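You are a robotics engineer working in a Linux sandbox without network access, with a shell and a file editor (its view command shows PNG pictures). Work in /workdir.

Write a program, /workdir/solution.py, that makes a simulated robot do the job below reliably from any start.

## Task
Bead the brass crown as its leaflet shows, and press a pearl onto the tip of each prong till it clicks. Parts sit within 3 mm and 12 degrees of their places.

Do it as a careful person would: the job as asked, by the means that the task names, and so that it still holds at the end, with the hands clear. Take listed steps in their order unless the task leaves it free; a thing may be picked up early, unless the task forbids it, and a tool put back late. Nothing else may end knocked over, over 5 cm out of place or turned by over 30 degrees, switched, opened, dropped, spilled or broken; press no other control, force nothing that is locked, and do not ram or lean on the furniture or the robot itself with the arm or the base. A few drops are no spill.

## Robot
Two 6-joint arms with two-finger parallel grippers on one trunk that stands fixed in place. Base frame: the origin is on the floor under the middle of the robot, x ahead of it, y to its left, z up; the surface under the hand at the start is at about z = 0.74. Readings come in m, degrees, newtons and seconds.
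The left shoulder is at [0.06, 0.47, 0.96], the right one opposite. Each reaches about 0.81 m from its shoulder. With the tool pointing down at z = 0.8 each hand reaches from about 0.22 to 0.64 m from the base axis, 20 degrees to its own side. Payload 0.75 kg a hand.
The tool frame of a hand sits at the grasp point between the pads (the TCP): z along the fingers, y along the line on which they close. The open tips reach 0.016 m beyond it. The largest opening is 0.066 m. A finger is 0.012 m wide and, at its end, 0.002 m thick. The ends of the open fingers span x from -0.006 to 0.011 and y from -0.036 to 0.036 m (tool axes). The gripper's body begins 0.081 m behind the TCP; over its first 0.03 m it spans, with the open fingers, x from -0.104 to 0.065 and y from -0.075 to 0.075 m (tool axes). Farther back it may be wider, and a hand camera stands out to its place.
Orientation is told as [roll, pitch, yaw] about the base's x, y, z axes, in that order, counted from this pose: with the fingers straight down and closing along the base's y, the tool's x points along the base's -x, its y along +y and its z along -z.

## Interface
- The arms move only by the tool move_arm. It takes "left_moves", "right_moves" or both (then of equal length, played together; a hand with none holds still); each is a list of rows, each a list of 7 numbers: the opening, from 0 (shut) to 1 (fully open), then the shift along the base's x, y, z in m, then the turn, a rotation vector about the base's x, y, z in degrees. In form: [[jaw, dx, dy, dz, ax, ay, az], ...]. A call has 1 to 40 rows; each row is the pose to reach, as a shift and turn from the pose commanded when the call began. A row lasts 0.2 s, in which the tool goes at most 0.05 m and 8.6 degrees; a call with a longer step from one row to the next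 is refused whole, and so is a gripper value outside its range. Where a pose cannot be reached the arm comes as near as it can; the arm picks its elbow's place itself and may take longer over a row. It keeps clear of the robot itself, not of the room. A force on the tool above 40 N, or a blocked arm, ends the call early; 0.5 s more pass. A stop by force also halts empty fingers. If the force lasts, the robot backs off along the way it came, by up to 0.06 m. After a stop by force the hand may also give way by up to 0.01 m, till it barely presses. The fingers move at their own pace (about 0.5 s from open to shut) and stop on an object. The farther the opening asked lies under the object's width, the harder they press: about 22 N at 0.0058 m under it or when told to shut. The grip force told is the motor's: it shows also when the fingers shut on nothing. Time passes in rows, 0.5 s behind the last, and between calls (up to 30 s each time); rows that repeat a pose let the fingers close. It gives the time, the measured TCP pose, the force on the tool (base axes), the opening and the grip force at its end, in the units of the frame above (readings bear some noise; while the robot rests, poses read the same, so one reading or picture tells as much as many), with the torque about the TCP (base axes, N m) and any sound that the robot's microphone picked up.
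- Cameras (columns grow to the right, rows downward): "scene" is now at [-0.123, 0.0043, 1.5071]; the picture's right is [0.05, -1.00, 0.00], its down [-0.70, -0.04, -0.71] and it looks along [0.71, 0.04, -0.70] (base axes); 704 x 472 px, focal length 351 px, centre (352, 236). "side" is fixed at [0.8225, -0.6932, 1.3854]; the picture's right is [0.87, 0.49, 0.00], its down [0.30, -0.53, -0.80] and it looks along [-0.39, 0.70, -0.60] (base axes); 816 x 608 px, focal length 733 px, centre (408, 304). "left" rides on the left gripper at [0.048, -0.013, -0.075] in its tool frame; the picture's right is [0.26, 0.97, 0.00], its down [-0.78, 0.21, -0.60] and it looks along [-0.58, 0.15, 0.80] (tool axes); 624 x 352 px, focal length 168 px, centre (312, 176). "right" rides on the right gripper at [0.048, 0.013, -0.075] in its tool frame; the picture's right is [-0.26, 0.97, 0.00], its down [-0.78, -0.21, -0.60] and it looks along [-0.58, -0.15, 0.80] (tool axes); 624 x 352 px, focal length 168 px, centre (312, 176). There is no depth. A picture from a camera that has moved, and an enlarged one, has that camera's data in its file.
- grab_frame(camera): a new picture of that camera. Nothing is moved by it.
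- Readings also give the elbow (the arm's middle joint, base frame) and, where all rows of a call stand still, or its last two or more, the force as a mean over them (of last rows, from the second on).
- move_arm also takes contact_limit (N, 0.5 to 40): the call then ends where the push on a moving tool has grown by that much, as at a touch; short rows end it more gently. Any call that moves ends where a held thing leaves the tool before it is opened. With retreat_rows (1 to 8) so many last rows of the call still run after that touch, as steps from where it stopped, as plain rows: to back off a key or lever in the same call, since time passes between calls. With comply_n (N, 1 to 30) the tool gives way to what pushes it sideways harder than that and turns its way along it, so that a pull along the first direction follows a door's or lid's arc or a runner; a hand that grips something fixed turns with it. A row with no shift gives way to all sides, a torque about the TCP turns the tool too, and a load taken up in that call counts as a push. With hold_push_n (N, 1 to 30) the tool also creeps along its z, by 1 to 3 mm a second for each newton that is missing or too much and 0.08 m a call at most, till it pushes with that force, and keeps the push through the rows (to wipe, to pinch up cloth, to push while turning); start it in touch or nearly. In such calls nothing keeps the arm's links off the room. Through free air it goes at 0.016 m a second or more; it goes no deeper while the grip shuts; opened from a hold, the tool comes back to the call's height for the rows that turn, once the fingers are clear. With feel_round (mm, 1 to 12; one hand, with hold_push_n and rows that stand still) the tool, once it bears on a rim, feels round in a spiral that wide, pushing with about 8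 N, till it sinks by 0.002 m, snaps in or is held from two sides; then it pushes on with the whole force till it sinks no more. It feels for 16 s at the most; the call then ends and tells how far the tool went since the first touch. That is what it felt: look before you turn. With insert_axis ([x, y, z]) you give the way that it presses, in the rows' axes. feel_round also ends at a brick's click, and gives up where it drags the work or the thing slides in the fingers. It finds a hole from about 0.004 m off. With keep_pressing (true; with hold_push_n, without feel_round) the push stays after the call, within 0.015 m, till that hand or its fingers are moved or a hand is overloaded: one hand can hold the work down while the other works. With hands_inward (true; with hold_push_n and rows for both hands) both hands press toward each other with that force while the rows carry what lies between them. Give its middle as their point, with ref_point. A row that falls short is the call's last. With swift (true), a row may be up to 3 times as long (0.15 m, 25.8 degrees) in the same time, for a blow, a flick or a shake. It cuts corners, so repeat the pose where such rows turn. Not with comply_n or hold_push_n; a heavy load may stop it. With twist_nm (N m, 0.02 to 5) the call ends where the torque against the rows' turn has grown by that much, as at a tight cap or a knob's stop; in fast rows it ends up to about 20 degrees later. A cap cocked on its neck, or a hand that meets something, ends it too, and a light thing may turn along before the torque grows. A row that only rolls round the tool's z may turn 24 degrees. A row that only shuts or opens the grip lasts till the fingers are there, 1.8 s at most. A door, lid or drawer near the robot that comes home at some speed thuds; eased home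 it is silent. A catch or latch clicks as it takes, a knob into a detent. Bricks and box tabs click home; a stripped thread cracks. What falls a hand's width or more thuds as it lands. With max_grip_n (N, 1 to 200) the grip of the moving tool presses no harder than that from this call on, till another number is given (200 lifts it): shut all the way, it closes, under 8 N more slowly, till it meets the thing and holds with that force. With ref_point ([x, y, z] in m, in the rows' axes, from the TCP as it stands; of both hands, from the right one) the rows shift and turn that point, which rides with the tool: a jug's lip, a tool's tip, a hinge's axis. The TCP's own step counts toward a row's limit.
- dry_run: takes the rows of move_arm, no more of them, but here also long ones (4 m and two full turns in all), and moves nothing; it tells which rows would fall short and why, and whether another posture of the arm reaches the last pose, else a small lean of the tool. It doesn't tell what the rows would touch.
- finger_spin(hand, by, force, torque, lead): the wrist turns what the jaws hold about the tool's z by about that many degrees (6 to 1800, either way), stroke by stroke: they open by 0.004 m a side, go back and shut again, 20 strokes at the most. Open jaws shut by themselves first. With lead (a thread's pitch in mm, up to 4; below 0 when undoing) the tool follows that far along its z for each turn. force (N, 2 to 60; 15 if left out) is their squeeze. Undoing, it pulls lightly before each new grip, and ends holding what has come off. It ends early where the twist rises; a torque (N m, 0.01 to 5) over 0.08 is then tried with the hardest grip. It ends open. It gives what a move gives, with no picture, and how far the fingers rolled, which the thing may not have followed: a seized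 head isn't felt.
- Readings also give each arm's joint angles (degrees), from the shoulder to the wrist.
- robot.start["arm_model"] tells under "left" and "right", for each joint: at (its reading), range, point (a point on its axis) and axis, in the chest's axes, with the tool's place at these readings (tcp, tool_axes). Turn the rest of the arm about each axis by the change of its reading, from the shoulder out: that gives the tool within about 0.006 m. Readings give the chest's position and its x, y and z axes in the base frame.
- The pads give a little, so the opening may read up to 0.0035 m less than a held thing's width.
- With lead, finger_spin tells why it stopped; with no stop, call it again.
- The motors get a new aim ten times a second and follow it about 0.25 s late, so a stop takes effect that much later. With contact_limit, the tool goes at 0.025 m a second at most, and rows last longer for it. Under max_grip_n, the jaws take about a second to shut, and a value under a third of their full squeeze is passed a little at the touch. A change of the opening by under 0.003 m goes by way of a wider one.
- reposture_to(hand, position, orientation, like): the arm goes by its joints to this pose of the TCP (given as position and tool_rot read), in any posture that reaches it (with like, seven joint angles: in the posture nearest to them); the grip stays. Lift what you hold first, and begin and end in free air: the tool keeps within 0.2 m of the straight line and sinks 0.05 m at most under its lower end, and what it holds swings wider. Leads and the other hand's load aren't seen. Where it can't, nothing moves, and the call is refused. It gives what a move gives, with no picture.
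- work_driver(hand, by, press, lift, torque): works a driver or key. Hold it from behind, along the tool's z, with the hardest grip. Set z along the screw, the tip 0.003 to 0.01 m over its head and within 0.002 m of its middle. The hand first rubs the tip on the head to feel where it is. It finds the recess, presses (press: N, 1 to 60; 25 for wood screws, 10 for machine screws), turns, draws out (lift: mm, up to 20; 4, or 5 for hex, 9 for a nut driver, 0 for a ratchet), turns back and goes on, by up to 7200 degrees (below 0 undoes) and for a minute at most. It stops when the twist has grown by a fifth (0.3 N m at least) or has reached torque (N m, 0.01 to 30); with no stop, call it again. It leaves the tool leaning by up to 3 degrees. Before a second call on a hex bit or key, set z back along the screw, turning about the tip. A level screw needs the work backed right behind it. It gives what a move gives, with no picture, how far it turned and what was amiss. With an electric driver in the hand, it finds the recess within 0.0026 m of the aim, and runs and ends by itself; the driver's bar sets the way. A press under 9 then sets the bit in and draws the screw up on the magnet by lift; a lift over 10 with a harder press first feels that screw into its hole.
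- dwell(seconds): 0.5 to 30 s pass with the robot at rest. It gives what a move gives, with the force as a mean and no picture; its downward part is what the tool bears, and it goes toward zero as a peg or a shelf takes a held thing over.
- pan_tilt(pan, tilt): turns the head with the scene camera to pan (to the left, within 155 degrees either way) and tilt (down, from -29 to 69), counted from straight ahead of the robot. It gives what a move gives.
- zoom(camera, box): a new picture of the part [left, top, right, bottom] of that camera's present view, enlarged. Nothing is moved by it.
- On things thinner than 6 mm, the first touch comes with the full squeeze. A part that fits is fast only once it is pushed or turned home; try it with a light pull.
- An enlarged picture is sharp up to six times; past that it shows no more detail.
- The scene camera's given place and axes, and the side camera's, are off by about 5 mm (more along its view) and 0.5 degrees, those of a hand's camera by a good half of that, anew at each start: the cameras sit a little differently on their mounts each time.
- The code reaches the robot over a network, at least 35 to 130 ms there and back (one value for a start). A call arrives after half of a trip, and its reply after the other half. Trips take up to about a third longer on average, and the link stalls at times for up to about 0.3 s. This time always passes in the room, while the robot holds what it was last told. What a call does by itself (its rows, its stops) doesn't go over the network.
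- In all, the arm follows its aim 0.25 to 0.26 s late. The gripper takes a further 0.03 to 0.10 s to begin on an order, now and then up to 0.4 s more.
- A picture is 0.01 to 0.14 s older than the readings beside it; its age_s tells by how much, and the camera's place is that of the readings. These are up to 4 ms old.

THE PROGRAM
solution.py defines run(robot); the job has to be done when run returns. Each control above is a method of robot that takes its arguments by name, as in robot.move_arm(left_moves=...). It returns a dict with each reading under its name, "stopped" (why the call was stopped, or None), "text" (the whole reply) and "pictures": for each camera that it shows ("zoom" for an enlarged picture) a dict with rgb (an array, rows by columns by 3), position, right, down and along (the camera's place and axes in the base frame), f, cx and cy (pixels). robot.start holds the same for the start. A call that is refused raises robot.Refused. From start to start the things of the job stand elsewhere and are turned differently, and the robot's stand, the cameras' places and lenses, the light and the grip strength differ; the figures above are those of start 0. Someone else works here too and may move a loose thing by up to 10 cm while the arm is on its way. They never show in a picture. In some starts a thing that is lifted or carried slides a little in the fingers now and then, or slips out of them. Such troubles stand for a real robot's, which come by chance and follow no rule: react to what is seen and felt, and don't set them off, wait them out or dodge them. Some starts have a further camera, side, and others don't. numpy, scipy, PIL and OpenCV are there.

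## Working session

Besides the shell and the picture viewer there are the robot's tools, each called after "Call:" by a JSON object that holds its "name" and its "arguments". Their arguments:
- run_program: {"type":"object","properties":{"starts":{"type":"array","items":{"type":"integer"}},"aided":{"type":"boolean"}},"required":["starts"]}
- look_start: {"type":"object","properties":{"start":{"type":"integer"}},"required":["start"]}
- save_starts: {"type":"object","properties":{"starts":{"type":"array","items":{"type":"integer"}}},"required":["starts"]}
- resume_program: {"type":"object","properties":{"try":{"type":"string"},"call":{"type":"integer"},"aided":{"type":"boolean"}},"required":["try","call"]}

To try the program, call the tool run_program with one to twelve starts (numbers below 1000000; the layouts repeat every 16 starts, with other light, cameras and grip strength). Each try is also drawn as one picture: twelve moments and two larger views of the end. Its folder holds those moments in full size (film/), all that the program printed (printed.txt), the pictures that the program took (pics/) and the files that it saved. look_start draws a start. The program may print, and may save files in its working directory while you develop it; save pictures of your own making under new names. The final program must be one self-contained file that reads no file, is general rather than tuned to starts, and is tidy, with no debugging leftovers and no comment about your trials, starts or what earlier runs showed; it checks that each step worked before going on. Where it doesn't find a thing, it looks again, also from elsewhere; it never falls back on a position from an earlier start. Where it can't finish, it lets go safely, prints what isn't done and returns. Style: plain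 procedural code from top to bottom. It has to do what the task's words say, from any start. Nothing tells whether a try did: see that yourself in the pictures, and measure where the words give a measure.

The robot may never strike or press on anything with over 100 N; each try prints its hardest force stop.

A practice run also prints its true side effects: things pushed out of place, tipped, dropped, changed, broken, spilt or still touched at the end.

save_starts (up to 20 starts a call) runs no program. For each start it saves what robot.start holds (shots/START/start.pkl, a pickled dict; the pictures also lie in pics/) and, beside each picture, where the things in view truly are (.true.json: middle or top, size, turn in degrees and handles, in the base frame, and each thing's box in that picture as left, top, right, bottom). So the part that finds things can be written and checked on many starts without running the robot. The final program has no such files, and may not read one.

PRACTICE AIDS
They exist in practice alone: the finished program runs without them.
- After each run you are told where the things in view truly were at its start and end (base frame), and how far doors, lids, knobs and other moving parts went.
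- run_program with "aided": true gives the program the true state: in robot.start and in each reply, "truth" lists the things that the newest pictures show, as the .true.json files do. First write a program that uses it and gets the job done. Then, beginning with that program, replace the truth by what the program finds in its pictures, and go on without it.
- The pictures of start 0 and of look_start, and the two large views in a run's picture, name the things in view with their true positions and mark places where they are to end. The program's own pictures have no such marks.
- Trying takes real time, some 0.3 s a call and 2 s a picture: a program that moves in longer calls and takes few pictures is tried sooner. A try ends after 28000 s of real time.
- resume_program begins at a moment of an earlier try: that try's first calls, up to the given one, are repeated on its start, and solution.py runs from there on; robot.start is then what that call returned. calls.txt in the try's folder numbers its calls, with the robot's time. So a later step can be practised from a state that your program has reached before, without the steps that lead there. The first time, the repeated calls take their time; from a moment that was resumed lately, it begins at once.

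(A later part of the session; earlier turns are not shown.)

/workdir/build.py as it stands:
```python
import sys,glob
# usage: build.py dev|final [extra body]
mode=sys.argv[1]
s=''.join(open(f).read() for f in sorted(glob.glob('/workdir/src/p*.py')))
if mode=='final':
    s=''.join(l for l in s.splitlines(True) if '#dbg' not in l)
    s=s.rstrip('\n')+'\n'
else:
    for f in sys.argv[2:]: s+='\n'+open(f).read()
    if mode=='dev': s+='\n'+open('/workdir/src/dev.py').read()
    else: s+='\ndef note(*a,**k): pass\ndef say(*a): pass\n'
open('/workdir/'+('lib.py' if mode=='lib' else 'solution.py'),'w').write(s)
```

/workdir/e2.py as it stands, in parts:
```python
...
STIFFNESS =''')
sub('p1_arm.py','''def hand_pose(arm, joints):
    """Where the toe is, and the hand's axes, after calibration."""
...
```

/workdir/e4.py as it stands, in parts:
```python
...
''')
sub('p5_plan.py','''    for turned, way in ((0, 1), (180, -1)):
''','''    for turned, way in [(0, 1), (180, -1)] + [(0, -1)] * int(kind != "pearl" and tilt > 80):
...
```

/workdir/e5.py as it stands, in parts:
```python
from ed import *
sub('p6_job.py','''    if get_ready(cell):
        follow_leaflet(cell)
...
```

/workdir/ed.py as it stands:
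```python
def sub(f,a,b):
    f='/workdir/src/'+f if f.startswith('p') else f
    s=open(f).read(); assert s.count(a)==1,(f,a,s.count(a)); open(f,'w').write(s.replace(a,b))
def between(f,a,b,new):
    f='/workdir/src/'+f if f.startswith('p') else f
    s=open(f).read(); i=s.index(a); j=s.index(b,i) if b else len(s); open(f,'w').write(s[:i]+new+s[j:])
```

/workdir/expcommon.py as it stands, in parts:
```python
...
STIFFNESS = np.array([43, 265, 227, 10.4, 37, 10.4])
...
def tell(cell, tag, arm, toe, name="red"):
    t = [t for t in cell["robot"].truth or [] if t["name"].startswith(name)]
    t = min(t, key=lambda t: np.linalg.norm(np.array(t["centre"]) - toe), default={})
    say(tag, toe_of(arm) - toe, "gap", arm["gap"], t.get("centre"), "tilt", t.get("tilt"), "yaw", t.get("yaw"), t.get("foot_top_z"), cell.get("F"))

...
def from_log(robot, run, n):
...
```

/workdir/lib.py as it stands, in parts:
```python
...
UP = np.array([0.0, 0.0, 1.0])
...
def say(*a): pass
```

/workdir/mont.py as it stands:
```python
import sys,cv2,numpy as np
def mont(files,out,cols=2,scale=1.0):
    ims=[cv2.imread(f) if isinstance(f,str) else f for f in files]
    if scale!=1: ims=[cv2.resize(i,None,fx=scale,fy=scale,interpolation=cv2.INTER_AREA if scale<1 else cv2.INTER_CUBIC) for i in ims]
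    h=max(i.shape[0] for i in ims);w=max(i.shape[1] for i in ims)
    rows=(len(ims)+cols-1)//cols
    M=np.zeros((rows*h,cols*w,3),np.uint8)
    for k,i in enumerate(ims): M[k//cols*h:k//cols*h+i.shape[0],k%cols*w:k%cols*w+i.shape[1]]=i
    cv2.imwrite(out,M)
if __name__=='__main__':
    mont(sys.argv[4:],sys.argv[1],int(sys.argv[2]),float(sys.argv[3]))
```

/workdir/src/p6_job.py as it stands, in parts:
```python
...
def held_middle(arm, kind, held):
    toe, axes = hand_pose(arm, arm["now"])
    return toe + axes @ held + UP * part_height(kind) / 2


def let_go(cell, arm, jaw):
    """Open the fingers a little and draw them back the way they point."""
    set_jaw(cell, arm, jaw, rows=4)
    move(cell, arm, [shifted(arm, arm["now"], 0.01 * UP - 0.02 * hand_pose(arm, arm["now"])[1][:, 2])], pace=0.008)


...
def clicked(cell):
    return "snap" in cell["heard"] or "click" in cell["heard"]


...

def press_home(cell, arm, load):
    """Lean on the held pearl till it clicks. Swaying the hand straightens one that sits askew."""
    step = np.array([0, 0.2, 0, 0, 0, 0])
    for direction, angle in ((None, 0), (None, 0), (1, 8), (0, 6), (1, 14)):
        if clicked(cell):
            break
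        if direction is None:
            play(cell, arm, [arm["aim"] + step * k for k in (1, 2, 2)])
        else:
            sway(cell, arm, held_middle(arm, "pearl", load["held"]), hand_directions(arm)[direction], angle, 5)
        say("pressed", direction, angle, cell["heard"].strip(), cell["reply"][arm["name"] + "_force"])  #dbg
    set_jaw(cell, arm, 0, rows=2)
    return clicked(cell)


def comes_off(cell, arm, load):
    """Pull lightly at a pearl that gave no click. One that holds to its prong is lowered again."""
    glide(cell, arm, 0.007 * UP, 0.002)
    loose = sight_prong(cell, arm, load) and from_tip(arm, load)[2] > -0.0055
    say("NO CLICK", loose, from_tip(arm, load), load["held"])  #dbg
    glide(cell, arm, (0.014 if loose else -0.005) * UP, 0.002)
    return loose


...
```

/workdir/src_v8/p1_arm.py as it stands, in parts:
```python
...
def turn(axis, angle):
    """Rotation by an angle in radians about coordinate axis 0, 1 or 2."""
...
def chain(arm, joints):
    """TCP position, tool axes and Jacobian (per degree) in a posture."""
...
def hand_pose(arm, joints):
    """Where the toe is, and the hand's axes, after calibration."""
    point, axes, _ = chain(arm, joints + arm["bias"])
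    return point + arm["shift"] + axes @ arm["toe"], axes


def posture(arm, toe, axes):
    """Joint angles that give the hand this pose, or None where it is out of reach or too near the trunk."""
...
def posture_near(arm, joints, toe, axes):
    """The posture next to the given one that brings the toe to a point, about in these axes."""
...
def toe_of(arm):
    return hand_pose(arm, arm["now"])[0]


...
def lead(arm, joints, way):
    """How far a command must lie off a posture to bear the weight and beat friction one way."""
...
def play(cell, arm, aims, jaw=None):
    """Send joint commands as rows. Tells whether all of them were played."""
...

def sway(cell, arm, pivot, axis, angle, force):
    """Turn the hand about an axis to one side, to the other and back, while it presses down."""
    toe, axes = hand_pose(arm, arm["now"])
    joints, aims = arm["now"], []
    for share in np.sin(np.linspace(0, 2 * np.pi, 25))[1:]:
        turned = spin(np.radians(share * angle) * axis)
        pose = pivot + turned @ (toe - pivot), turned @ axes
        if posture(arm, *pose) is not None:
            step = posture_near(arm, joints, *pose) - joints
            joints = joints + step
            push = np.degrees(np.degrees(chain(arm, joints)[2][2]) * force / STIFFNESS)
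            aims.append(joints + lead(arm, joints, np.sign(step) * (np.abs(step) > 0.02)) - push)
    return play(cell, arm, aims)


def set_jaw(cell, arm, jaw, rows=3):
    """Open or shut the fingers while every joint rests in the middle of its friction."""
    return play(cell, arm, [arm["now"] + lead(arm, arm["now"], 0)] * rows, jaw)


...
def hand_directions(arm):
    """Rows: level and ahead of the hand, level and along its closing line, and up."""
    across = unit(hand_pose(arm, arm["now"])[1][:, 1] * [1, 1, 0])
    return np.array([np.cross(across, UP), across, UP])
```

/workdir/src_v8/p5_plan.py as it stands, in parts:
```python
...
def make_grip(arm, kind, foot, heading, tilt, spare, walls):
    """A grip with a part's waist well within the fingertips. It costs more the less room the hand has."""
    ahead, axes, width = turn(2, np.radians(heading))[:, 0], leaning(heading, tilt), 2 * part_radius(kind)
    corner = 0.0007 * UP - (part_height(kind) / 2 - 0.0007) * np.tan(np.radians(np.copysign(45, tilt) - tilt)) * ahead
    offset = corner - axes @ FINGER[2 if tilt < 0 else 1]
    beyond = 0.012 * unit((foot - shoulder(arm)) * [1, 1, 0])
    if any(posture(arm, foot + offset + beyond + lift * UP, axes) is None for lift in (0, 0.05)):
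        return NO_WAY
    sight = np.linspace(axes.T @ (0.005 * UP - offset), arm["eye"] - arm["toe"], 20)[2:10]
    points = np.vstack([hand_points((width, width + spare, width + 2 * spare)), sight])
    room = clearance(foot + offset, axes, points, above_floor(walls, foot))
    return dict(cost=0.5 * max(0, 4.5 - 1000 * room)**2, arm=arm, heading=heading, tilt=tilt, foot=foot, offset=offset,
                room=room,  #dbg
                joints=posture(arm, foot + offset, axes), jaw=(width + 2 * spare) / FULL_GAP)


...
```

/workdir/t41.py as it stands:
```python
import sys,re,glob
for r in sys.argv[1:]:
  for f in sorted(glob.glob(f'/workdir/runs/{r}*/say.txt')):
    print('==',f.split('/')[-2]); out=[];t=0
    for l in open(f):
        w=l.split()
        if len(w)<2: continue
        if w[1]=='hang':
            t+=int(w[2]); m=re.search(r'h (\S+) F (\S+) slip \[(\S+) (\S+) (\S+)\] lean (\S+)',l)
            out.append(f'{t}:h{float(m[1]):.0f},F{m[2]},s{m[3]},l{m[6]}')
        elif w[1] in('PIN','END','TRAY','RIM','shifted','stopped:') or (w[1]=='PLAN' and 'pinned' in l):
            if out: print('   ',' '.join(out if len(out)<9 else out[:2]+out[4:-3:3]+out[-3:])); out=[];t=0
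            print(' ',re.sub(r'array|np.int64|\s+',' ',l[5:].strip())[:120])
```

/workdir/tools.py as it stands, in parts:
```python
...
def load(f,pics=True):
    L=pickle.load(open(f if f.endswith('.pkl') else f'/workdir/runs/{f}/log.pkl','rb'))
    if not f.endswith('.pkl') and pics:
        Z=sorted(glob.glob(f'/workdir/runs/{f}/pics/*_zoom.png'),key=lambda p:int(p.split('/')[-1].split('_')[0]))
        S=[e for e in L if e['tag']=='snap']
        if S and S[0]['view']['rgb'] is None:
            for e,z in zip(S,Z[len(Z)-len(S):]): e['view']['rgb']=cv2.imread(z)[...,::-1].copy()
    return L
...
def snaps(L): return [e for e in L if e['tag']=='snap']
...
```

Call:
{"name": "resume_program", "arguments": {"try": "070_start305", "call": 357, "aided": true}}

```text
start 305: the program ran to its end; ended at 612 s after 2 calls; force stops 0; side effects: crown pearl is still touched; picture: runs/071_start305/film.png
truly, at the start (base frame, m): blue crown bead middle [0.443, 0.0, 0.747], turned -33.0 degrees; green crown bead middle [0.461, 0.233, 0.747], turned -12.0 degrees; red crown bead middle [0.349, -0.014, 0.749], turned 34.0 degrees; green crown bead middle [0.625, 0.233, 0.753], turned 29.0 degrees; red crown bead middle [0.711, 0.217, 0.749], turned -167.0 degrees; yellow crown bead middle [0.405, -0.043, 0.745], turned -97.0 degrees; red crown bead middle [0.351, 0.092, 0.749], turned -162.0 degrees; green crown bead middle [0.489, 0.352, 0.747], turned 40.0 degrees; blue crown bead middle [0.363, 0.281, 0.747], turned 117.0 degrees; pearl middle [0.451, -0.342, 0.747], turned -137.0 degrees; pearl middle [0.404, -0.259, 0.747], turned 87.0 degrees; pearl middle [0.445, -0.045, 0.747], turned 18.0 degrees; pearl middle [0.515, -0.229,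 0.753], turned 89.0 degrees; pearl middle [0.645, -0.41, 0.747], turned 67.0 degrees; pearl middle [0.348, -0.225, 0.747], turned -60.0 degrees; pearl middle [0.547, -0.361, 0.753], turned 21.0 degrees
truly, at the end (base frame, m): blue crown bead middle [0.555, -0.126, 0.789], turned -42.0 degrees; green crown bead middle [0.527, 0.011, 0.789], turned -29.0 degrees; red crown bead middle [0.501, -0.084, 0.791], turned 8.0 degrees; green crown bead middle [0.523, -0.112, 0.789], turned -12.0 degrees; red crown bead middle [0.494, -0.049, 0.806], turned 154.0 degrees; yellow crown bead middle [0.493, -0.05, 0.821], turned -101.0 degrees; red crown bead middle [0.503, -0.015, 0.791], turned -160.0 degrees; green crown bead middle [0.493, -0.05, 0.789], turned 13.0 degrees; blue crown bead middle [0.559, 0.024, 0.789], turned 104.0 degrees; pearl middle [0.501, -0.084, 0.809], turned -117.0 degrees; pearl middle [0.523, -0.112, 0.805], turned 92.0 degrees; pearl middle [0.56, 0.024, 0.805], turned 27.0 degrees; pearl middle [0.515, -0.229, 0.753], turned 89.0 degrees; pearl middle [0.493, -0.049, 0.835], turned 103.0 degrees; pearl middle [0.555, -0.126, 0.805], turned -58.0 degrees; pearl middle [0.547, -0.361, 0.753], turned 21.0 degrees
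pressed 0 10 snap [14.2, -12.2, -3.0]
wall 9 cpu 1
```

```bash
cd /workdir; cat runs/071_start305/say.txt; echo '("070_start302",378)' > which.txt; grep -B7 "NO CLICK" runs/066_start2{13,36}/say.txt | grep lowered; python3 - <<'E'
from tools import *
print(snaps(load('066_start213',False))[-10]['arm'].keys(), snaps(load('066_start213',False))[1]['arm'].keys())
E
```

```text
   2 after [0.0 0.0 0.0] gap 0.0137 [0.56, 0.024, 0.805] tilt 1 yaw 27.0000 [0.798, 0.812] None
runs/066_start213/say.txt- 459 lowered [-1.3 -1.7 -4.6] held [1.1 -0.0 0.9]
runs/066_start236/say.txt- 304 lowered [-1.2 2.3 -5.5] held [0.6 0.4 2.2]
dict_keys(['name', 'side', 'jaw', 'errors', 'toe', 'twist', 'optics', 'eye', 'lens', 'now', 'gap', 'aim']) dict_keys(['name', 'side', 'jaw', 'errors', 'toe', 'twist', 'optics', 'eye', 'lens', 'now', 'gap', 'aim'])
```

Call:
{"name": "resume_program", "arguments": {"try": "070_start302", "call": 378, "aided": true}}

```text
start 302: the program ran to its end; ended at 739 s after 4 calls; force stops 0; side effects: crown pearl is still touched; picture: runs/072_start302/film.png
truly, at the start (base frame, m): blue crown bead middle [0.643, 0.429, 0.747], turned 168.0 degrees; green crown bead middle [0.373, 0.272, 0.747], turned 150.0 degrees; red crown bead middle [0.375, -0.03, 0.749], turned -38.0 degrees; green crown bead middle [0.411, 0.049, 0.747], turned -167.0 degrees; red crown bead middle [0.518, 0.332, 0.755], turned -31.0 degrees; yellow crown bead middle [0.421, 0.319, 0.745], turned -103.0 degrees; red crown bead middle [0.583, 0.444, 0.749], turned 64.0 degrees; green crown bead middle [0.464, 0.188, 0.747], turned -6.0 degrees; blue crown bead middle [0.469, 0.445, 0.747], turned 3.0 degrees; pearl middle [0.379, -0.214, 0.747],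 turned 104.0 degrees; pearl middle [0.385, -0.154, 0.747], turned 168.0 degrees; pearl middle [0.42, -0.135, 0.747], turned -86.0 degrees; pearl middle [0.593, -0.224, 0.753], turned 161.0 degrees; pearl middle [0.468, -0.113, 0.747], turned 8.0 degrees; pearl middle [0.421, -0.207, 0.747], turned 30.0 degrees; pearl middle [0.6, -0.125, 0.753], turned -52.0 degrees
truly, at the end (base frame, m): blue crown bead middle [0.56, -0.023, 0.789], turned 125.0 degrees; green crown bead middle [0.486, 0.043, 0.79], turned 161.0 degrees; red crown bead middle [0.499, 0.01, 0.792], turned -50.0 degrees; green crown bead middle [0.526, -0.014, 0.789], turned -167.0 degrees; red crown bead middle [0.487, 0.043, 0.807], turned -71.0 degrees; yellow crown bead middle [0.487, 0.043, 0.822], turned -107.0 degrees; red crown bead middle [0.49, 0.079, 0.792], turned 40.0 degrees; green crown bead middle [0.509, 0.108, 0.79], turned -10.0 degrees; blue crown bead middle [0.54, 0.125, 0.79], turned -28.0 degrees; pearl middle [0.499, 0.009, 0.808], turned 115.0 degrees; pearl middle [0.385, -0.154, 0.747], turned 168.0 degrees; pearl middle [0.42, -0.135, 0.747], turned -86.0 degrees; pearl middle [0.486, 0.043, 0.835], turned -167.0 degrees; pearl middle [0.468, -0.113, 0.747], turned 8.0 degrees; pearl middle [0.421, -0.207, 0.747], turned 30.0 degrees; pearl middle [0.6, -0.125, 0.753], turned -52.0 degrees
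pressed 0 10  [13.4, 15.1, -0.6]
pressed 0 14  [10.2, 11.0, -0.2]
pressed 0 18 snap [10.1, 11.9, -3.2]
wall 22 cpu 1
```

```bash
cd /workdir; python3 - <<'E'
from ed import *
between('p1_arm.py','def sway(','def set_jaw(','''def sway(cell, arm, pose, pivot, leans, force):
    """Lean the hand from a pose about a point, by one rotation vector after the other, while it presses down."""
    joints, aims = arm["now"], []
    for turned in map(spin, leans):
        goal = pivot + turned @ (pose[0] - pivot), turned @ pose[1]
        if posture(arm, *goal) is not None:
            step = posture_near(arm, joints, *goal) - joints
            joints = joints + step
            push = np.degrees(np.degrees(chain(arm, joints)[2][2]) * force / STIFFNESS)
            aims.append(joints + lead(arm, joints, np.sign(step) * (np.abs(step) > 0.02)) - push)
    return play(cell, arm, aims)


''')
between('p6_job.py','def press_home(','def comes_off(','''def press_home(cell, arm, load):
    """Press on the held pearl till it clicks. Leaning the hand round in a spiral straightens one that sits askew."""
    for _ in range(2):
        if not clicked(cell):
            play(cell, arm, [arm["aim"] + [0, step, 0, 0, 0, 0] for step in (0.2, 0.4, 0.4)])
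            say("pressed", None, 0, cell["heard"].strip(), cell["reply"][arm["name"] + "_force"])  #dbg
    pose, pivot = hand_pose(arm, arm["now"]), held_middle(arm, "pearl", load["held"])
    leans = [np.radians(angle) * turn(2, (k - 1) * np.pi / 3) @ hand_directions(arm)[0]
             for k, angle in enumerate((0, 9, 9, 9, 10, 10, 11, 15, 14, 14, 15, 0))]
    for start, end in zip(leans, leans[1:]):
        if not clicked(cell):
            sway(cell, arm, pose, pivot, np.linspace(start, end, 8)[1:], 5)
            say("pressed", "lean", "%.0f" % np.degrees(np.linalg.norm(end)), cell["heard"].strip(), cell["reply"][arm["name"] + "_force"])  #dbg
    set_jaw(cell, arm, 0, rows=2)
    return clicked(cell)


''')
sub('p5_plan.py','''    if any(posture(arm, foot + offset + beyond + lift * UP, axes) is None for lift in (0, 0.05)):
''','''    if any(posture(arm, foot + offset + shift, axes) is None for shift in (0, beyond, beyond + 0.05 * UP)):
''')
E
cat > expP.py <<'E'
def run(robot):
    cell, arm, load = from_log(robot, *eval(open("/workdir/which.txt").read()))
    ok = press_home(cell, arm, load)
    print(ok)
    tell(cell, "after", arm, toe_of(arm), "pearl")
    if ok or not comes_off(cell, arm, load):
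        let_go(cell, arm, 0.35)
    tell(cell, "after", arm, toe_of(arm), "pearl")
E
python3 build.py dev expcommon.py expP.py
```

```text
(no output)
```

Call:
{"name": "resume_program", "arguments": {"try": "070_start302", "call": 378, "aided": true}}

```text
start 302: the program ran to its end; ended at 753 s after 17 calls; force stops 0; side effects: crown pearl is still touched; picture: runs/073_start302/film.png
truly, at the start (base frame, m): blue crown bead middle [0.643, 0.429, 0.747], turned 168.0 degrees; green crown bead middle [0.373, 0.272, 0.747], turned 150.0 degrees; red crown bead middle [0.375, -0.03, 0.749], turned -38.0 degrees; green crown bead middle [0.411, 0.049, 0.747], turned -167.0 degrees; red crown bead middle [0.518, 0.332, 0.755], turned -31.0 degrees; yellow crown bead middle [0.421, 0.319, 0.745], turned -103.0 degrees; red crown bead middle [0.583, 0.444, 0.749], turned 64.0 degrees; green crown bead middle [0.464, 0.188, 0.747], turned -6.0 degrees; blue crown bead middle [0.469, 0.445, 0.747], turned 3.0 degrees; pearl middle [0.379, -0.214, 0.747], turned 104.0 degrees; pearl middle [0.385, -0.154, 0.747], turned 168.0 degrees; pearl middle [0.42, -0.135, 0.747], turned -86.0 degrees; pearl middle [0.593, -0.224, 0.753], turned 161.0 degrees; pearl middle [0.468, -0.113, 0.747], turned 8.0 degrees; pearl middle [0.421, -0.207, 0.747], turned 30.0 degrees; pearl middle [0.6, -0.125, 0.753], turned -52.0 degrees
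truly, at the end (base frame, m): blue crown bead middle [0.558, -0.025, 0.789], turned 119.0 degrees; green crown bead middle [0.492, 0.049, 0.789], turned 155.0 degrees; red crown bead middle [0.501, 0.014, 0.791], turned -55.0 degrees; green crown bead middle [0.525, -0.013, 0.789], turned -174.0 degrees; red crown bead middle [0.492, 0.048, 0.806], turned -77.0 degrees; yellow crown bead middle [0.492, 0.048, 0.821], turned -113.0 degrees; red crown bead middle [0.499, 0.083, 0.791], turned 33.0 degrees; green crown bead middle [0.522, 0.111, 0.789], turned -17.0 degrees; blue crown bead middle [0.554, 0.124, 0.789], turned -34.0 degrees; pearl middle [0.503, 0.013, 0.832], turned 112.0 degrees; pearl middle [0.385, -0.154, 0.747], turned 168.0 degrees; pearl middle [0.42, -0.135, 0.747], turned -86.0 degrees; pearl middle [0.492, 0.048, 0.835], turned -173.0 degrees; pearl middle [0.468, -0.113, 0.747], turned 8.0 degrees; pearl middle [0.421, -0.207, 0.747], turned 30.0 degrees; pearl middle [0.6, -0.125, 0.753], turned -52.0 degrees
False
  16 NO CLICK True [0.7 -1.2 2.1] [0.6 0.1 1.9]
wall 39 cpu 2
```

```bash
cd /workdir; cat runs/073_start302/say.txt; echo '("070_start305",357)' > which.txt
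```

```text
   1 pressed None 0  [-9.1, -11.3, 5.6]
   2 pressed None 0  [-6.1, -6.8, 8.0]
   3 pressed lean 9  [-7.6, -5.1, 9.7]
   4 pressed lean 9  [-7.5, -9.5, 7.4]
   5 pressed lean 9  [-2.1, -3.4, 8.6]
   6 pressed lean 10  [10.5, 12.9, 0.3]
   7 pressed lean 10  [4.9, 11.0, -1.6]
   8 pressed lean 11  [-8.5, -6.4, 11.4]
   9 pressed lean 15  [-7.8, -7.0, 8.5]
  10 pressed lean 14  [-8.1, -9.8, 7.4]
  11 pressed lean 14  [2.0, 1.4, 7.7]
  12 pressed lean 15  [9.5, 13.7, -0.2]
  13 pressed lean 0  [8.4, 9.3, 1.5]
  14 after [0.0 0.0 0.0] gap 0.0134 [0.502, 0.013, 0.809] tilt 20 yaw 112.0000 [0.799, 0.819] None
  16 NO CLICK True [0.7 -1.2 2.1] [0.6 0.1 1.9]
  17 after [0.0 0.0 0.0] gap 0.0134 [0.503, 0.013, 0.832] tilt 20 yaw 112.0000 [0.822, 0.842] None
```

Call:
{"name": "resume_program", "arguments": {"try": "070_start305", "call": 357, "aided": true}}

```text
start 305: the program ran to its end; ended at 614 s after 6 calls; force stops 0; side effects: none; picture: runs/074_start305/film.png
truly, at the start (base frame, m): blue crown bead middle [0.443, 0.0, 0.747], turned -33.0 degrees; green crown bead middle [0.461, 0.233, 0.747], turned -12.0 degrees; red crown bead middle [0.349, -0.014, 0.749], turned 34.0 degrees; green crown bead middle [0.625, 0.233, 0.753], turned 29.0 degrees; red crown bead middle [0.711, 0.217, 0.749], turned -167.0 degrees; yellow crown bead middle [0.405, -0.043, 0.745], turned -97.0 degrees; red crown bead middle [0.351, 0.092, 0.749], turned -162.0 degrees; green crown bead middle [0.489, 0.352, 0.747], turned 40.0 degrees; blue crown bead middle [0.363, 0.281, 0.747], turned 117.0 degrees; pearl middle [0.451, -0.342, 0.747], turned -137.0 degrees; pearl middle [0.404, -0.259, 0.747], turned 87.0 degrees; pearl middle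 [0.445, -0.045, 0.747], turned 18.0 degrees; pearl middle [0.515, -0.229, 0.753], turned 89.0 degrees; pearl middle [0.645, -0.41, 0.747], turned 67.0 degrees; pearl middle [0.348, -0.225, 0.747], turned -60.0 degrees; pearl middle [0.547, -0.361, 0.753], turned 21.0 degrees
truly, at the end (base frame, m): blue crown bead middle [0.553, -0.127, 0.789], turned -44.0 degrees; green crown bead middle [0.528, 0.01, 0.789], turned -31.0 degrees; red crown bead middle [0.5, -0.084, 0.791], turned 7.0 degrees; green crown bead middle [0.522, -0.112, 0.789], turned -13.0 degrees; red crown bead middle [0.494, -0.049, 0.806], turned 152.0 degrees; yellow crown bead middle [0.494, -0.049, 0.821], turned -102.0 degrees; red crown bead middle [0.504, -0.015, 0.791], turned -162.0 degrees; green crown bead middle [0.494, -0.05, 0.789], turned 12.0 degrees; blue crown bead middle [0.562, 0.022, 0.789], turned 103.0 degrees; pearl middle [0.5, -0.084, 0.809], turned -119.0 degrees; pearl middle [0.522, -0.112, 0.805], turned 91.0 degrees; pearl middle [0.562, 0.022, 0.805], turned 22.0 degrees; pearl middle [0.515, -0.229, 0.753], turned 89.0 degrees; pearl middle [0.494, -0.049, 0.835], turned 101.0 degrees; pearl middle [0.554, -0.128, 0.805], turned -59.0 degrees; pearl middle [0.547, -0.361, 0.753], turned 21.0 degrees
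True
wall 9 cpu 1
```

```bash
cd /workdir; cat runs/074_start305/say.txt; python3 t41.py 070_start304 | cut -c1-230
```

```text
   1 pressed None 0  [-2.3, 1.4, 6.5]
   2 pressed None 0  [-9.8, 10.2, 8.3]
   3 pressed lean 9 snap [-11.4, 10.1, 10.7]
   4 after [0.0 0.0 0.0] gap 0.0135 [0.562, 0.022, 0.805] tilt 0 yaw 22.0000 [0.798, 0.811] None
   6 after [0.0 0.0 0.0] gap 0.0229 [0.562, 0.022, 0.805] tilt 0 yaw 22.0000 [0.798, 0.811] None
== 070_start304
  PLAN left red [570.1 173.2 746.0] [557.8 183.5 746.0] tilt 7 room 0.0061 0.0049 pinned -31
    1:h1,F-6.0,s0.5,l-4 2:h1,F-5.3,s0.9,l-4 3:h2,F-4.8,s1.2,l-6 4:h2,F-4.6,s1.5,l-6 6:h3,F-4.0,s2.0,l-6 8:h4,F-3.6,s2.4,l-6
  TRAY [-0.3 1.9 0.0] -6
  PLAN left red [568.1 175.2 746.0] [574.1 185.6 746.0] tilt 10 room 0.0073 0.0067 pinned -79
    1:h4,F-4.1,s0.4,l-6 2:h5,F-3.9,s0.6,l-6 3:h6,F-2.9,s0.6,l-6
  TRAY [3.8 1.6 0.0] -18
  RIM [570.4 297.6 750.0] -20 7 1.5 0.0054 [565.9 301.1 742.2]
  TRAY [0.7 -4.3 0.0] -1
  PLAN left red [570.3 169.7 746.0] [558.1 180.0 746.0] tilt 7 room 0.0052 0.0052 pinned -29
    1:h2,F-4.8,s-0.5,l-2 2:h3,F-4.7,s-0.6,l-2 3:h3,F-4.0,s-0.7,l-4 4:h4,F-4.1,s-0.9,l0
  TRAY [4.5 -4.4 0.0] -5
  PLAN left red [573.1 169.0 746.0] [575.2 180.8 746.0] tilt 10 room 0.0073 0.0052 pinned -73
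    1:h4,F-4.6,s0.1,l-6
  TRAY [8.6 -4.0 0.0] -11
  RIM [562.9 290.9 750.0] -13 7 1.4 0.0053 [560.6 296.5 742.3]
  TRAY [0.7 -1.9 0.0] -1
  PLAN left red [570.8 171.7 746.0] [555.7 177.2 746.0] tilt 7 room 0.0057 0.0084 pinned -33
    1:h7,F-2.4,s-0.1,l-10 2:h8,F-2.3,s0.0,l-10 3:h8,F-2.2,s0.1,l-10 4:h8,F-1.8,s0.3,l-10 6:h9,F-1.9,s0.6,l-10 8:h9,F-1.8,s0.7,l-10 10:h9,F-1.7,s0.9,l-12
  TRAY [6.4 -3.4 0.0] -9
  PLAN left red [573.9 169.9 746.0] [579.9 180.3 746.0] tilt 13 room 0.0074 0.0065 pinned -80
    1:h0,F-1.7,s0.6,l-6 2:h3,F-4.5,s1.6,l-6 3:h4,F-5.4,s2.4,l-6 4:h4,F-4.8,s3.4,l-6
  TRAY [9.1 -0.1 0.0] -20
  RIM [578.3 296.1 750.0] -22 7 1.6 0.0052 [576.3 299.5 742.3]
  TRAY [1.1 -5.4 0.0] -1
  PLAN left red [570.5 168.0 746.0] [558.2 178.2 746.0] tilt 10 room 0.0061 0.0076 pinned -24
    1:h1,F-7.7,s0.2,l-4 2:h2,F-7.1,s0.7,l-4 6:h3,F-6.3,s1.4,l-4 10:h4,F-5.5,s1.8,l-6 12:h5,F-4.9,s1.9,l-6 16:h6,F-4.7,s2.1,l-6
  TRAY [-2.6 -3.3 0.0] -0
  PLAN left red [567.8 170.4 746.0] [573.8 180.8 746.0] tilt 10 room 0.0070 0.0060 pinned -72
    1:h1,F-1.3,s0.8,l-6 2:h2,F-0.3,s1.6,l-6 3:h2,F-2.8,s2.8,l-6 4:h3,F-4.8,s3.6,l-6 6:h4,F-4.5,s5.1,l-6
  TRAY [-2.7 2.6 0.0] -12
  RIM [552.7 297.7 750.0] -14 7 1.4 0.0052 [549.2 301.6 742.3]
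  TRAY [1.6 -4.3 0.0] -1
  PLAN left red [571.1 168.3 746.0] [558.8 178.5 746.0] tilt 7 room 0.0065 0.0045 pinned -33
    1:h1,F-6.6,s0.9,l-4 2:h1,F-6.0,s1.7,l-4 3:h2,F-6.0,s2.0,l-6 4:h3,F-5.0,s2.7,l-4 6:h4,F-4.7,s3.5,l-4
  TRAY [-0.1 -0.8 0.0] -9
  PLAN left red [567.5 172.2 746.0] [573.5 182.6 746.0] tilt 10 room 0.0076 0.0060 pinned -77
    1:h1,F-0.4,s1.9,l-6 2:h1,F-0.6,s2.6,l-6 3:h2,F-2.9,s2.7,l-6 4:h3,F-4.5,s3.1,l-8 6:h3,F-5.1,s3.6,l-8 8:h4,F-4.7,s4.6,l-6
  TRAY [1.2 4.2 0.0] -17
  RIM [565.3 300.2 750.0] -19 7 1.5 0.0054 [562.6 303.7 742.2]
  TRAY [3.6 -5.0 0.0] -1
  PLAN left red [573.5 168.8 746.0] [561.3 179.1 746.0] tilt 10 room 0.0055 0.0062 pinned -27
    1:h1,F-7.3,s1.1,l0 2:h2,F-7.1,s2.4,l-4 3:h2,F-6.1,s3.1,l-4 4:h3,F-5.7,s3.7,l-4
  TRAY [5.9 -4.1 0.0] -13
  RIM [562.5 291.2 750.0] -15 7 1.4 0.0055 [560.2 295.2 742.4]
  TRAY [3.0 -4.4 0.0] -0
  PLAN left red [572.3 170.6 746.0] [578.3 180.9 746.0] tilt 10 room 0.0065 0.0040 pinned -56
    1:h1,F-6.8,s0.6,l-4 2:h2,F-2.0,s1.4,l-4 3:h2,F-5.1,s1.8,l-4 4:h3,F-5.5,s2.5,l-4 6:h4,F-5.4,s3.1,l-4
  TRAY [-5.1 -2.4 0.0] 5
  PLAN left red [565.9 172.3 746.0] [556.7 180.0 746.0] tilt 7 room 0.0048 0.0046 pinned -18
    1:h1,F-6.6,s-1.4,l-2 2:h3,F-6.2,s-0.6,l-2 6:h4,F-5.2,s-1.4,l-2 12:h6,F-4.7,s-1.4,l-2 24:h8,F-3.6,s-1.4,l-2 36:h9,F-2.9,s-1.4,l-2 52:h10,F-2.4,s-1.3,l-2 76:h11,F-1.8,s-1.4,l-4 114:h12,F-1.6,s-1.4,l-4 159:h12,F-1.4,s-1.6,l-8 204
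  shifted -6 ( ([-0.0082, -0. , 0.0039]),  (-6))
  TRAY [-1.1 -2.9 0.0] 7
```

```bash
cd /workdir; python3 - <<'E'
from ed import *
sub('p6_job.py','(0, 9, 9, 9, 10, 10, 11, 15, 14, 14, 15, 0)','(0, 10, 9, 9, 10, 10, 12, 19, 15, 15, 19, 0)')
E
python3 build.py dev expcommon.py expP.py; echo '("070_start302",378)' > which.txt
cat > t71.py <<'E'
from tools import *
import sys
L=load(sys.argv[1],False);on=False;tr=None;out=[]
def flush():
    global out
    for o in (out if len(out)<4 else [out[0],out[len(out)//2],out[-1]]): print('    ',o)
    out=[]
for e in L:
    if e['tag']=='plan':
        flush()
        on='tray' in e['plan']
        if on: foot=e['plan']['part']['foot'];hd=e['plan']['take']['heading'];print('try heading %.0f tilt %d force %d'%(hd,e['plan']['take']['tilt'],e['plan']['force']))
    if not on: continue
    if e['tag']=='call':
        r=e['r']
        if 'left_grip_force' in r: gf=r['left_grip_force']
        for t in r.get('truth') or []:
            if t['name'].startswith('red') and np.linalg.norm(np.array(t['centre'])-foot)<0.03: tr=t
    if e['tag']=='say':
        w=e['text'].split()
        if w[1] in('before','gap'): print('    ',e['text'][5:],tr['centre'],'yaw',tr['yaw'],'rel %.0f'%((tr['yaw']-hd)%36),'tilt',tr['tilt'])
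        if w[1]=='hang': out.append(' '.join(map(str,(e['text'][10:],gf,tr['centre'],'yaw',tr['yaw'],'rel %.0f'%((tr['yaw']-hd)%36),'tilt',tr['tilt']))))
flush()
E
python3 t71.py 070_start304
```

```text
try heading -31 tilt 7 force 200
     before grip [-0.4 0.4 -0.6] [0.577, 0.165, 0.756] yaw 46.0 rel 5 tilt 1
     gap 0.0177 [0.577, 0.165, 0.756] yaw 41.0 rel 36 tilt 0
     1 h 0.8 F -6.0 slip [0.5 0.0 0.7] lean -4 gap 0.0175 32.3 [0.574, 0.167, 0.756] yaw 40.0 rel 35 tilt 0
     1 h 2.5 F -4.6 slip [1.5 0.1 2.5] lean -6 gap 0.0174 31.7 [0.573, 0.168, 0.756] yaw 40.0 rel 35 tilt 0
     2 h 3.9 F -3.6 slip [2.4 0.1 4.0] lean -6 gap 0.0174 31.8 [0.573, 0.168, 0.756] yaw 40.0 rel 35 tilt 0
try heading -79 tilt 10 force 14
     before grip [0.5 -0.1 0.3] [0.575, 0.167, 0.756] yaw 40.0 rel 11 tilt 2
     gap 0.0187 [0.576, 0.167, 0.756] yaw 42.0 rel 13 tilt 2
     1 h 4.0 F -4.1 slip [0.4 0.6 4.1] lean -6 gap 0.0180 14.4 [0.574, 0.168, 0.756] yaw 28.0 rel 35 tilt 0
     1 h 4.7 F -3.9 slip [0.6 0.4 4.1] lean -6 gap 0.0179 13.9 [0.574, 0.167, 0.756] yaw 28.0 rel 35 tilt 0
     1 h 5.9 F -2.9 slip [0.6 0.4 6.1] lean -6 gap 0.0179 13.1 [0.575, 0.167, 0.756] yaw 28.0 rel 35 tilt 0
try heading -29 tilt 7 force 200
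     before grip [1.0 0.1 0.2] [0.577, 0.162, 0.756] yaw 45.0 rel 2 tilt 2
     gap 0.0175 [0.579, 0.161, 0.756] yaw 42.0 rel 35 tilt 2
     1 h 2.0 F -4.8 slip [-0.5 0.1 1.2] lean -2 gap 0.0174 32.3 [0.577, 0.162, 0.757] yaw 41.0 rel 34 tilt 1
     1 h 3.2 F -4.0 slip [-0.7 0.2 3.3] lean -4 gap 0.0174 32.4 [0.577, 0.162, 0.756] yaw 41.0 rel 34 tilt 1
     1 h 3.5 F -4.1 slip [-0.9 0.2 4.5] lean 0 gap 0.0174 32.4 [0.577, 0.162, 0.756] yaw 41.0 rel 34 tilt 0
try heading -73 tilt 10 force 14
     before grip [0.7 0.3 -0.1] [0.58, 0.161, 0.756] yaw 42.0 rel 7 tilt 1
     gap 0.0185 [0.581, 0.16, 0.756] yaw 35.0 rel 36 tilt 1
     1 h 3.5 F -4.6 slip [0.1 0.4 4.9] lean -6 gap 0.0180 13.7 [0.579, 0.161, 0.756] yaw 34.0 rel 35 tilt 0
try heading -33 tilt 7 force 200
     before grip [-1.3 -0.1 -1.4] [0.578, 0.163, 0.756] yaw 45.0 rel 6 tilt 2
     gap 0.0175 [0.579, 0.163, 0.757] yaw 38.0 rel 35 tilt 1
     1 h 7.3 F -2.4 slip [-0.1 0.1 1.6] lean -10 gap 0.0175 31.7 [0.579, 0.163, 0.764] yaw 37.0 rel 34 tilt 6
     1 h 8.4 F -1.8 slip [0.3 0.2 3.0] lean -10 gap 0.0173 32.0 [0.579, 0.163, 0.764] yaw 37.0 rel 34 tilt 6
     2 h 9.4 F -1.7 slip [0.9 0.3 4.5] lean -12 gap 0.0174 32.3 [0.578, 0.164, 0.764] yaw 37.0 rel 34 tilt 7
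try heading -80 tilt 13 force 14
     before grip [0.5 -0.0 0.1] [0.581, 0.162, 0.756] yaw 38.0 rel 10 tilt 2
     gap 0.0189 [0.582, 0.162, 0.755] yaw 37.0 rel 9 tilt 0
     1 h 0.3 F -1.7 slip [0.6 0.1 0.3] lean -6 gap 0.0180 15.3 [0.578, 0.164, 0.756] yaw 27.0 rel 35 tilt 0
     1 h 3.5 F -5.4 slip [2.4 0.1 3.0] lean -6 gap 0.0179 11.7 [0.579, 0.165, 0.756] yaw 26.0 rel 34 tilt 0
     1 h 4.5 F -4.8 slip [3.4 0.2 3.6] lean -6 gap 0.0180 14.2 [0.579, 0.166, 0.756] yaw 26.0 rel 34 tilt 0
try heading -24 tilt 10 force 200
     before grip [-0.5 -0.2 -1.0] [0.578, 0.16, 0.756] yaw 45.0 rel 33 tilt 1
     gap 0.0171 [0.578, 0.161, 0.756] yaw 46.0 rel 34 tilt 0
     1 h 0.7 F -7.7 slip [0.2 0.0 0.9] lean -4 gap 0.0176 32.0 [0.574, 0.163, 0.756] yaw 46.0 rel 34 tilt 1
     2 h 3.1 F -6.3 slip [1.4 0.1 2.6] lean -4 gap 0.0175 31.5 [0.573, 0.163, 0.756] yaw 46.0 rel 34 tilt 1
     4 h 5.9 F -4.7 slip [2.1 0.2 4.4] lean -6 gap 0.0175 32.1 [0.573, 0.163, 0.758] yaw 46.0 rel 34 tilt 2
try heading -72 tilt 10 force 14
     before grip [0.9 0.4 -0.7] [0.575, 0.162, 0.755] yaw 46.0 rel 10 tilt 0
     gap 0.0189 [0.574, 0.162, 0.755] yaw 45.0 rel 9 tilt 0
     1 h 0.6 F -1.3 slip [0.8 0.2 0.7] lean -6 gap 0.0183 14.4 [0.57, 0.166, 0.756] yaw 34.0 rel 34 tilt 0
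     1 h 2.3 F -2.8 slip [2.8 0.2 1.9] lean -6 gap 0.0182 14.1 [0.57, 0.167, 0.756] yaw 34.0 rel 34 tilt 1
     2 h 4.3 F -4.5 slip [5.1 0.0 3.1] lean -6 gap 0.0183 14.0 [0.57, 0.168, 0.756] yaw 34.0 rel 34 tilt 0
try heading -33 tilt 7 force 200
     before grip [-0.5 -0.1 0.5] [0.578, 0.16, 0.755] yaw 45.0 rel 6 tilt 2
     gap 0.0174 [0.578, 0.16, 0.756] yaw 43.0 rel 4 tilt 1
     1 h 0.6 F -6.6 slip [0.9 0.0 0.6] lean -4 gap 0.0179 31.8 [0.575, 0.162, 0.756] yaw 38.0 rel 35 tilt 0
     1 h 2.4 F -6.0 slip [2.0 0.1 2.1] lean -6 gap 0.0180 31.7 [0.575, 0.163, 0.756] yaw 37.0 rel 34 tilt 1
     2 h 4.0 F -4.7 slip [3.5 0.1 3.6] lean -4 gap 0.0179 31.2 [0.574, 0.164, 0.756] yaw 38.0 rel 35 tilt 0
try heading -77 tilt 10 force 14
     before grip [-0.2 -0.4 -0.0] [0.575, 0.164, 0.756] yaw 38.0 rel 7 tilt 2
     gap 0.0188 [0.575, 0.165, 0.756] yaw 37.0 rel 6 tilt 1
     1 h 0.8 F -0.4 slip [1.9 0.1 0.4] lean -6 gap 0.0182 11.3 [0.572, 0.168, 0.756] yaw 29.0 rel 34 tilt 1
     1 h 2.9 F -4.5 slip [3.1 0.1 2.1] lean -8 gap 0.0183 12.1 [0.572, 0.169, 0.756] yaw 29.0 rel 34 tilt 0
     2 h 3.6 F -4.7 slip [4.6 0.1 2.7] lean -6 gap 0.0183 13.2 [0.572, 0.17, 0.756] yaw 29.0 rel 34 tilt 1
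try heading -27 tilt 10 force 200
     before grip [-2.1 -0.3 -1.7] [0.582, 0.159, 0.756] yaw 54.0 rel 9 tilt 2
     gap 0.0179 [0.583, 0.16, 0.756] yaw 56.0 rel 11 tilt 1
     1 h 0.8 F -7.3 slip [1.1 -0.0 0.6] lean 0 gap 0.0177 31.5 [0.58, 0.162, 0.756] yaw 52.0 rel 7 tilt 3
     1 h 2.5 F -6.1 slip [3.1 0.0 1.5] lean -4 gap 0.0181 31.5 [0.578, 0.162, 0.756] yaw 44.0 rel 35 tilt 2
     1 h 3.0 F -5.7 slip [3.7 0.0 2.6] lean -4 gap 0.0177 34.5 [0.577, 0.162, 0.756] yaw 43.0 rel 34 tilt 2
try heading -56 tilt 10 force 14
     before grip [-1.0 -0.2 -0.0] [0.579, 0.162, 0.756] yaw 46.0 rel 30 tilt 2
     gap 0.0177 [0.578, 0.162, 0.756] yaw 50.0 rel 34 tilt 2
     1 h 0.7 F -6.8 slip [0.6 0.2 1.0] lean -4 gap 0.0184 13.9 [0.574, 0.164, 0.756] yaw 51.0 rel 35 tilt 0
     1 h 2.5 F -5.1 slip [1.8 0.1 2.5] lean -4 gap 0.0184 13.9 [0.573, 0.164, 0.756] yaw 51.0 rel 35 tilt 1
     2 h 4.2 F -5.4 slip [3.1 0.1 3.6] lean -4 gap 0.0182 13.7 [0.573, 0.164, 0.756] yaw 51.0 rel 35 tilt 0
try heading -18 tilt 7 force 200
     before grip [-0.3 -0.8 -0.5] [0.574, 0.164, 0.757] yaw 55.0 rel 1 tilt 1
     gap 0.0175 [0.574, 0.164, 0.756] yaw 59.0 rel 5 tilt 1
     1 h 0.7 F -6.6 slip [-1.4 -0.2 1.0] lean -2 gap 0.0178 31.3 [0.571, 0.166, 0.756] yaw 54.0 rel 0 tilt 1
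     8 h 10.5 F -2.1 slip [-1.4 0.0 2.9] lean -4 gap 0.0171 32.0 [0.574, 0.164, 0.765] yaw 52.0 rel 34 tilt 2
     15 h 14.1 F -0.2 slip [-1.3 0.1 3.4] lean -6 gap 0.0171 31.4 [0.574, 0.163, 0.768] yaw 52.0 rel 34 tilt 4
```

Call:
{"name": "resume_program", "arguments": {"try": "070_start302", "call": 378, "aided": true}}

```text
start 302: the program ran to its end; ended at 749 s after 15 calls; force stops 0; side effects: none; picture: runs/075_start302/film.png
truly, at the start (base frame, m): blue crown bead middle [0.643, 0.429, 0.747], turned 168.0 degrees; green crown bead middle [0.373, 0.272, 0.747], turned 150.0 degrees; red crown bead middle [0.375, -0.03, 0.749], turned -38.0 degrees; green crown bead middle [0.411, 0.049, 0.747], turned -167.0 degrees; red crown bead middle [0.518, 0.332, 0.755], turned -31.0 degrees; yellow crown bead middle [0.421, 0.319, 0.745], turned -103.0 degrees; red crown bead middle [0.583, 0.444, 0.749], turned 64.0 degrees; green crown bead middle [0.464, 0.188, 0.747], turned -6.0 degrees; blue crown bead middle [0.469, 0.445, 0.747], turned 3.0 degrees; pearl middle [0.379, -0.214, 0.747], turned 104.0 degrees; pearl middle [0.385, -0.154, 0.747], turned 168.0 degrees; pearl middle [0.42, -0.135, 0.747], turned -86.0 degrees; pearl middle [0.593, -0.224, 0.753], turned 161.0 degrees; pearl middle [0.468, -0.113, 0.747], turned 8.0 degrees; pearl middle [0.421, -0.207, 0.747], turned 30.0 degrees; pearl middle [0.6, -0.125, 0.753], turned -52.0 degrees
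truly, at the end (base frame, m): blue crown bead middle [0.557, -0.025, 0.789], turned 119.0 degrees; green crown bead middle [0.492, 0.049, 0.789], turned 155.0 degrees; red crown bead middle [0.501, 0.013, 0.791], turned -55.0 degrees; green crown bead middle [0.525, -0.013, 0.789], turned -174.0 degrees; red crown bead middle [0.492, 0.048, 0.806], turned -77.0 degrees; yellow crown bead middle [0.492, 0.048, 0.821], turned -113.0 degrees; red crown bead middle [0.499, 0.083, 0.791], turned 33.0 degrees; green crown bead middle [0.522, 0.111, 0.789], turned -17.0 degrees; blue crown bead middle [0.554, 0.124, 0.789], turned -35.0 degrees; pearl middle [0.501, 0.014, 0.809], turned 112.0 degrees; pearl middle [0.385, -0.154, 0.747], turned 168.0 degrees; pearl middle [0.42, -0.135, 0.747], turned -86.0 degrees; pearl middle [0.492, 0.048, 0.835], turned -173.0 degrees; pearl middle [0.468, -0.113, 0.747], turned 8.0 degrees; pearl middle [0.421, -0.207, 0.747], turned 30.0 degrees; pearl middle [0.6, -0.125, 0.753], turned -52.0 degrees
True
wall 31 cpu 1
```

```bash
cd /workdir; python3 build.py lib; grep -l hang runs/*/say.txt | while read f; do d=$(dirname $f); echo -n "$(basename $d):$(grep -c 'pinned' $f):$(ls $d/pics 2>/dev/null | wc -l) "; done; echo; grep -h shifted runs/0[567]*/say.txt | sed 's/array//; s/np.int64//' | cut -c1-80
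```

```text
055_start0:4:0 055_start16:3:0 055_start21:5:0 055_start42:1:0 055_start53:3:0 056_start10:1:0 056_start26:1:0 056_start37:2:0 056_start5:1:0 056_start58:1:0 056_start69:2:0 057_start82:1:0 057_start95:1:0 058_start10:6:0 058_start21:1:0 058_start42:1:0 058_start53:2:0 058_start69:1:0 058_start74:1:0 059_start0:4:0 059_start10:3:0 059_start16:9:0 059_start21:1:0 059_start26:1:0 059_start53:5:0 066_start213:1:810 066_start240:7:540 066_start266:1:344 066_start271:1:340 070_start213:1:322 070_start302:1:252 070_start303:1:336 070_start304:13:770 
 141 shifted -2 (([-0.0084, -0.0001,  0.002 ]), (0))
 112 shifted 0 (([-0.0111,  0.0001,  0.0037]), (0))
 253 shifted -2 (([-0.0051,  0.0002,  0.0023]), (-2))
 222 shifted 2 (([-0.0084, -0.    ,  0.0019]), (2))
 261 shifted -2 (([-0.0074,  0.0001,  0.0016]), (-2))
  91 shifted 0 (([-0.008 , -0.0001,  0.0029]), (0))
  97 shifted 0 (([-0.0075, -0.    ,  0.0023]), (-2))
  89 shifted -2 (([-0.0081,  0.    ,  0.003 ]), (0))
 106 shifted 0 (([-0.0061,  0.    ,  0.0035]), (0))
 154 shifted -2 (([-0.0061,  0.0001,  0.0024]), (-2))
 402 shifted 0 (([-0.0056,  0.0001,  0.0012]), (-2))
  93 shifted 4 (([-0.0081, -0.0002,  0.0016]), (6))
 113 shifted 0 (([-0.0064,  0.    ,  0.0041]), (0))
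 252 shifted -2 (([-0.0074, -0.0001,  0.0018]), (-2))
 489 shifted -4 (([-0.0036, -0.0003,  0.0064]), (-2))
 243 shifted -4 (([-0.0054, -0.0002,  0.0008]), (-4))
 241 shifted 4 (([-0.0084,  0.    ,  0.0012]), (4))
 264 shifted -2 (([-0.0062, -0.0002,  0.0015]), (-2))
 221 shifted -4 (([-0.0061,  0.0001,  0.0022]), (2))
 744 shifted -6 (([-0.0082, -0.    ,  0.0039]), (-6))
```

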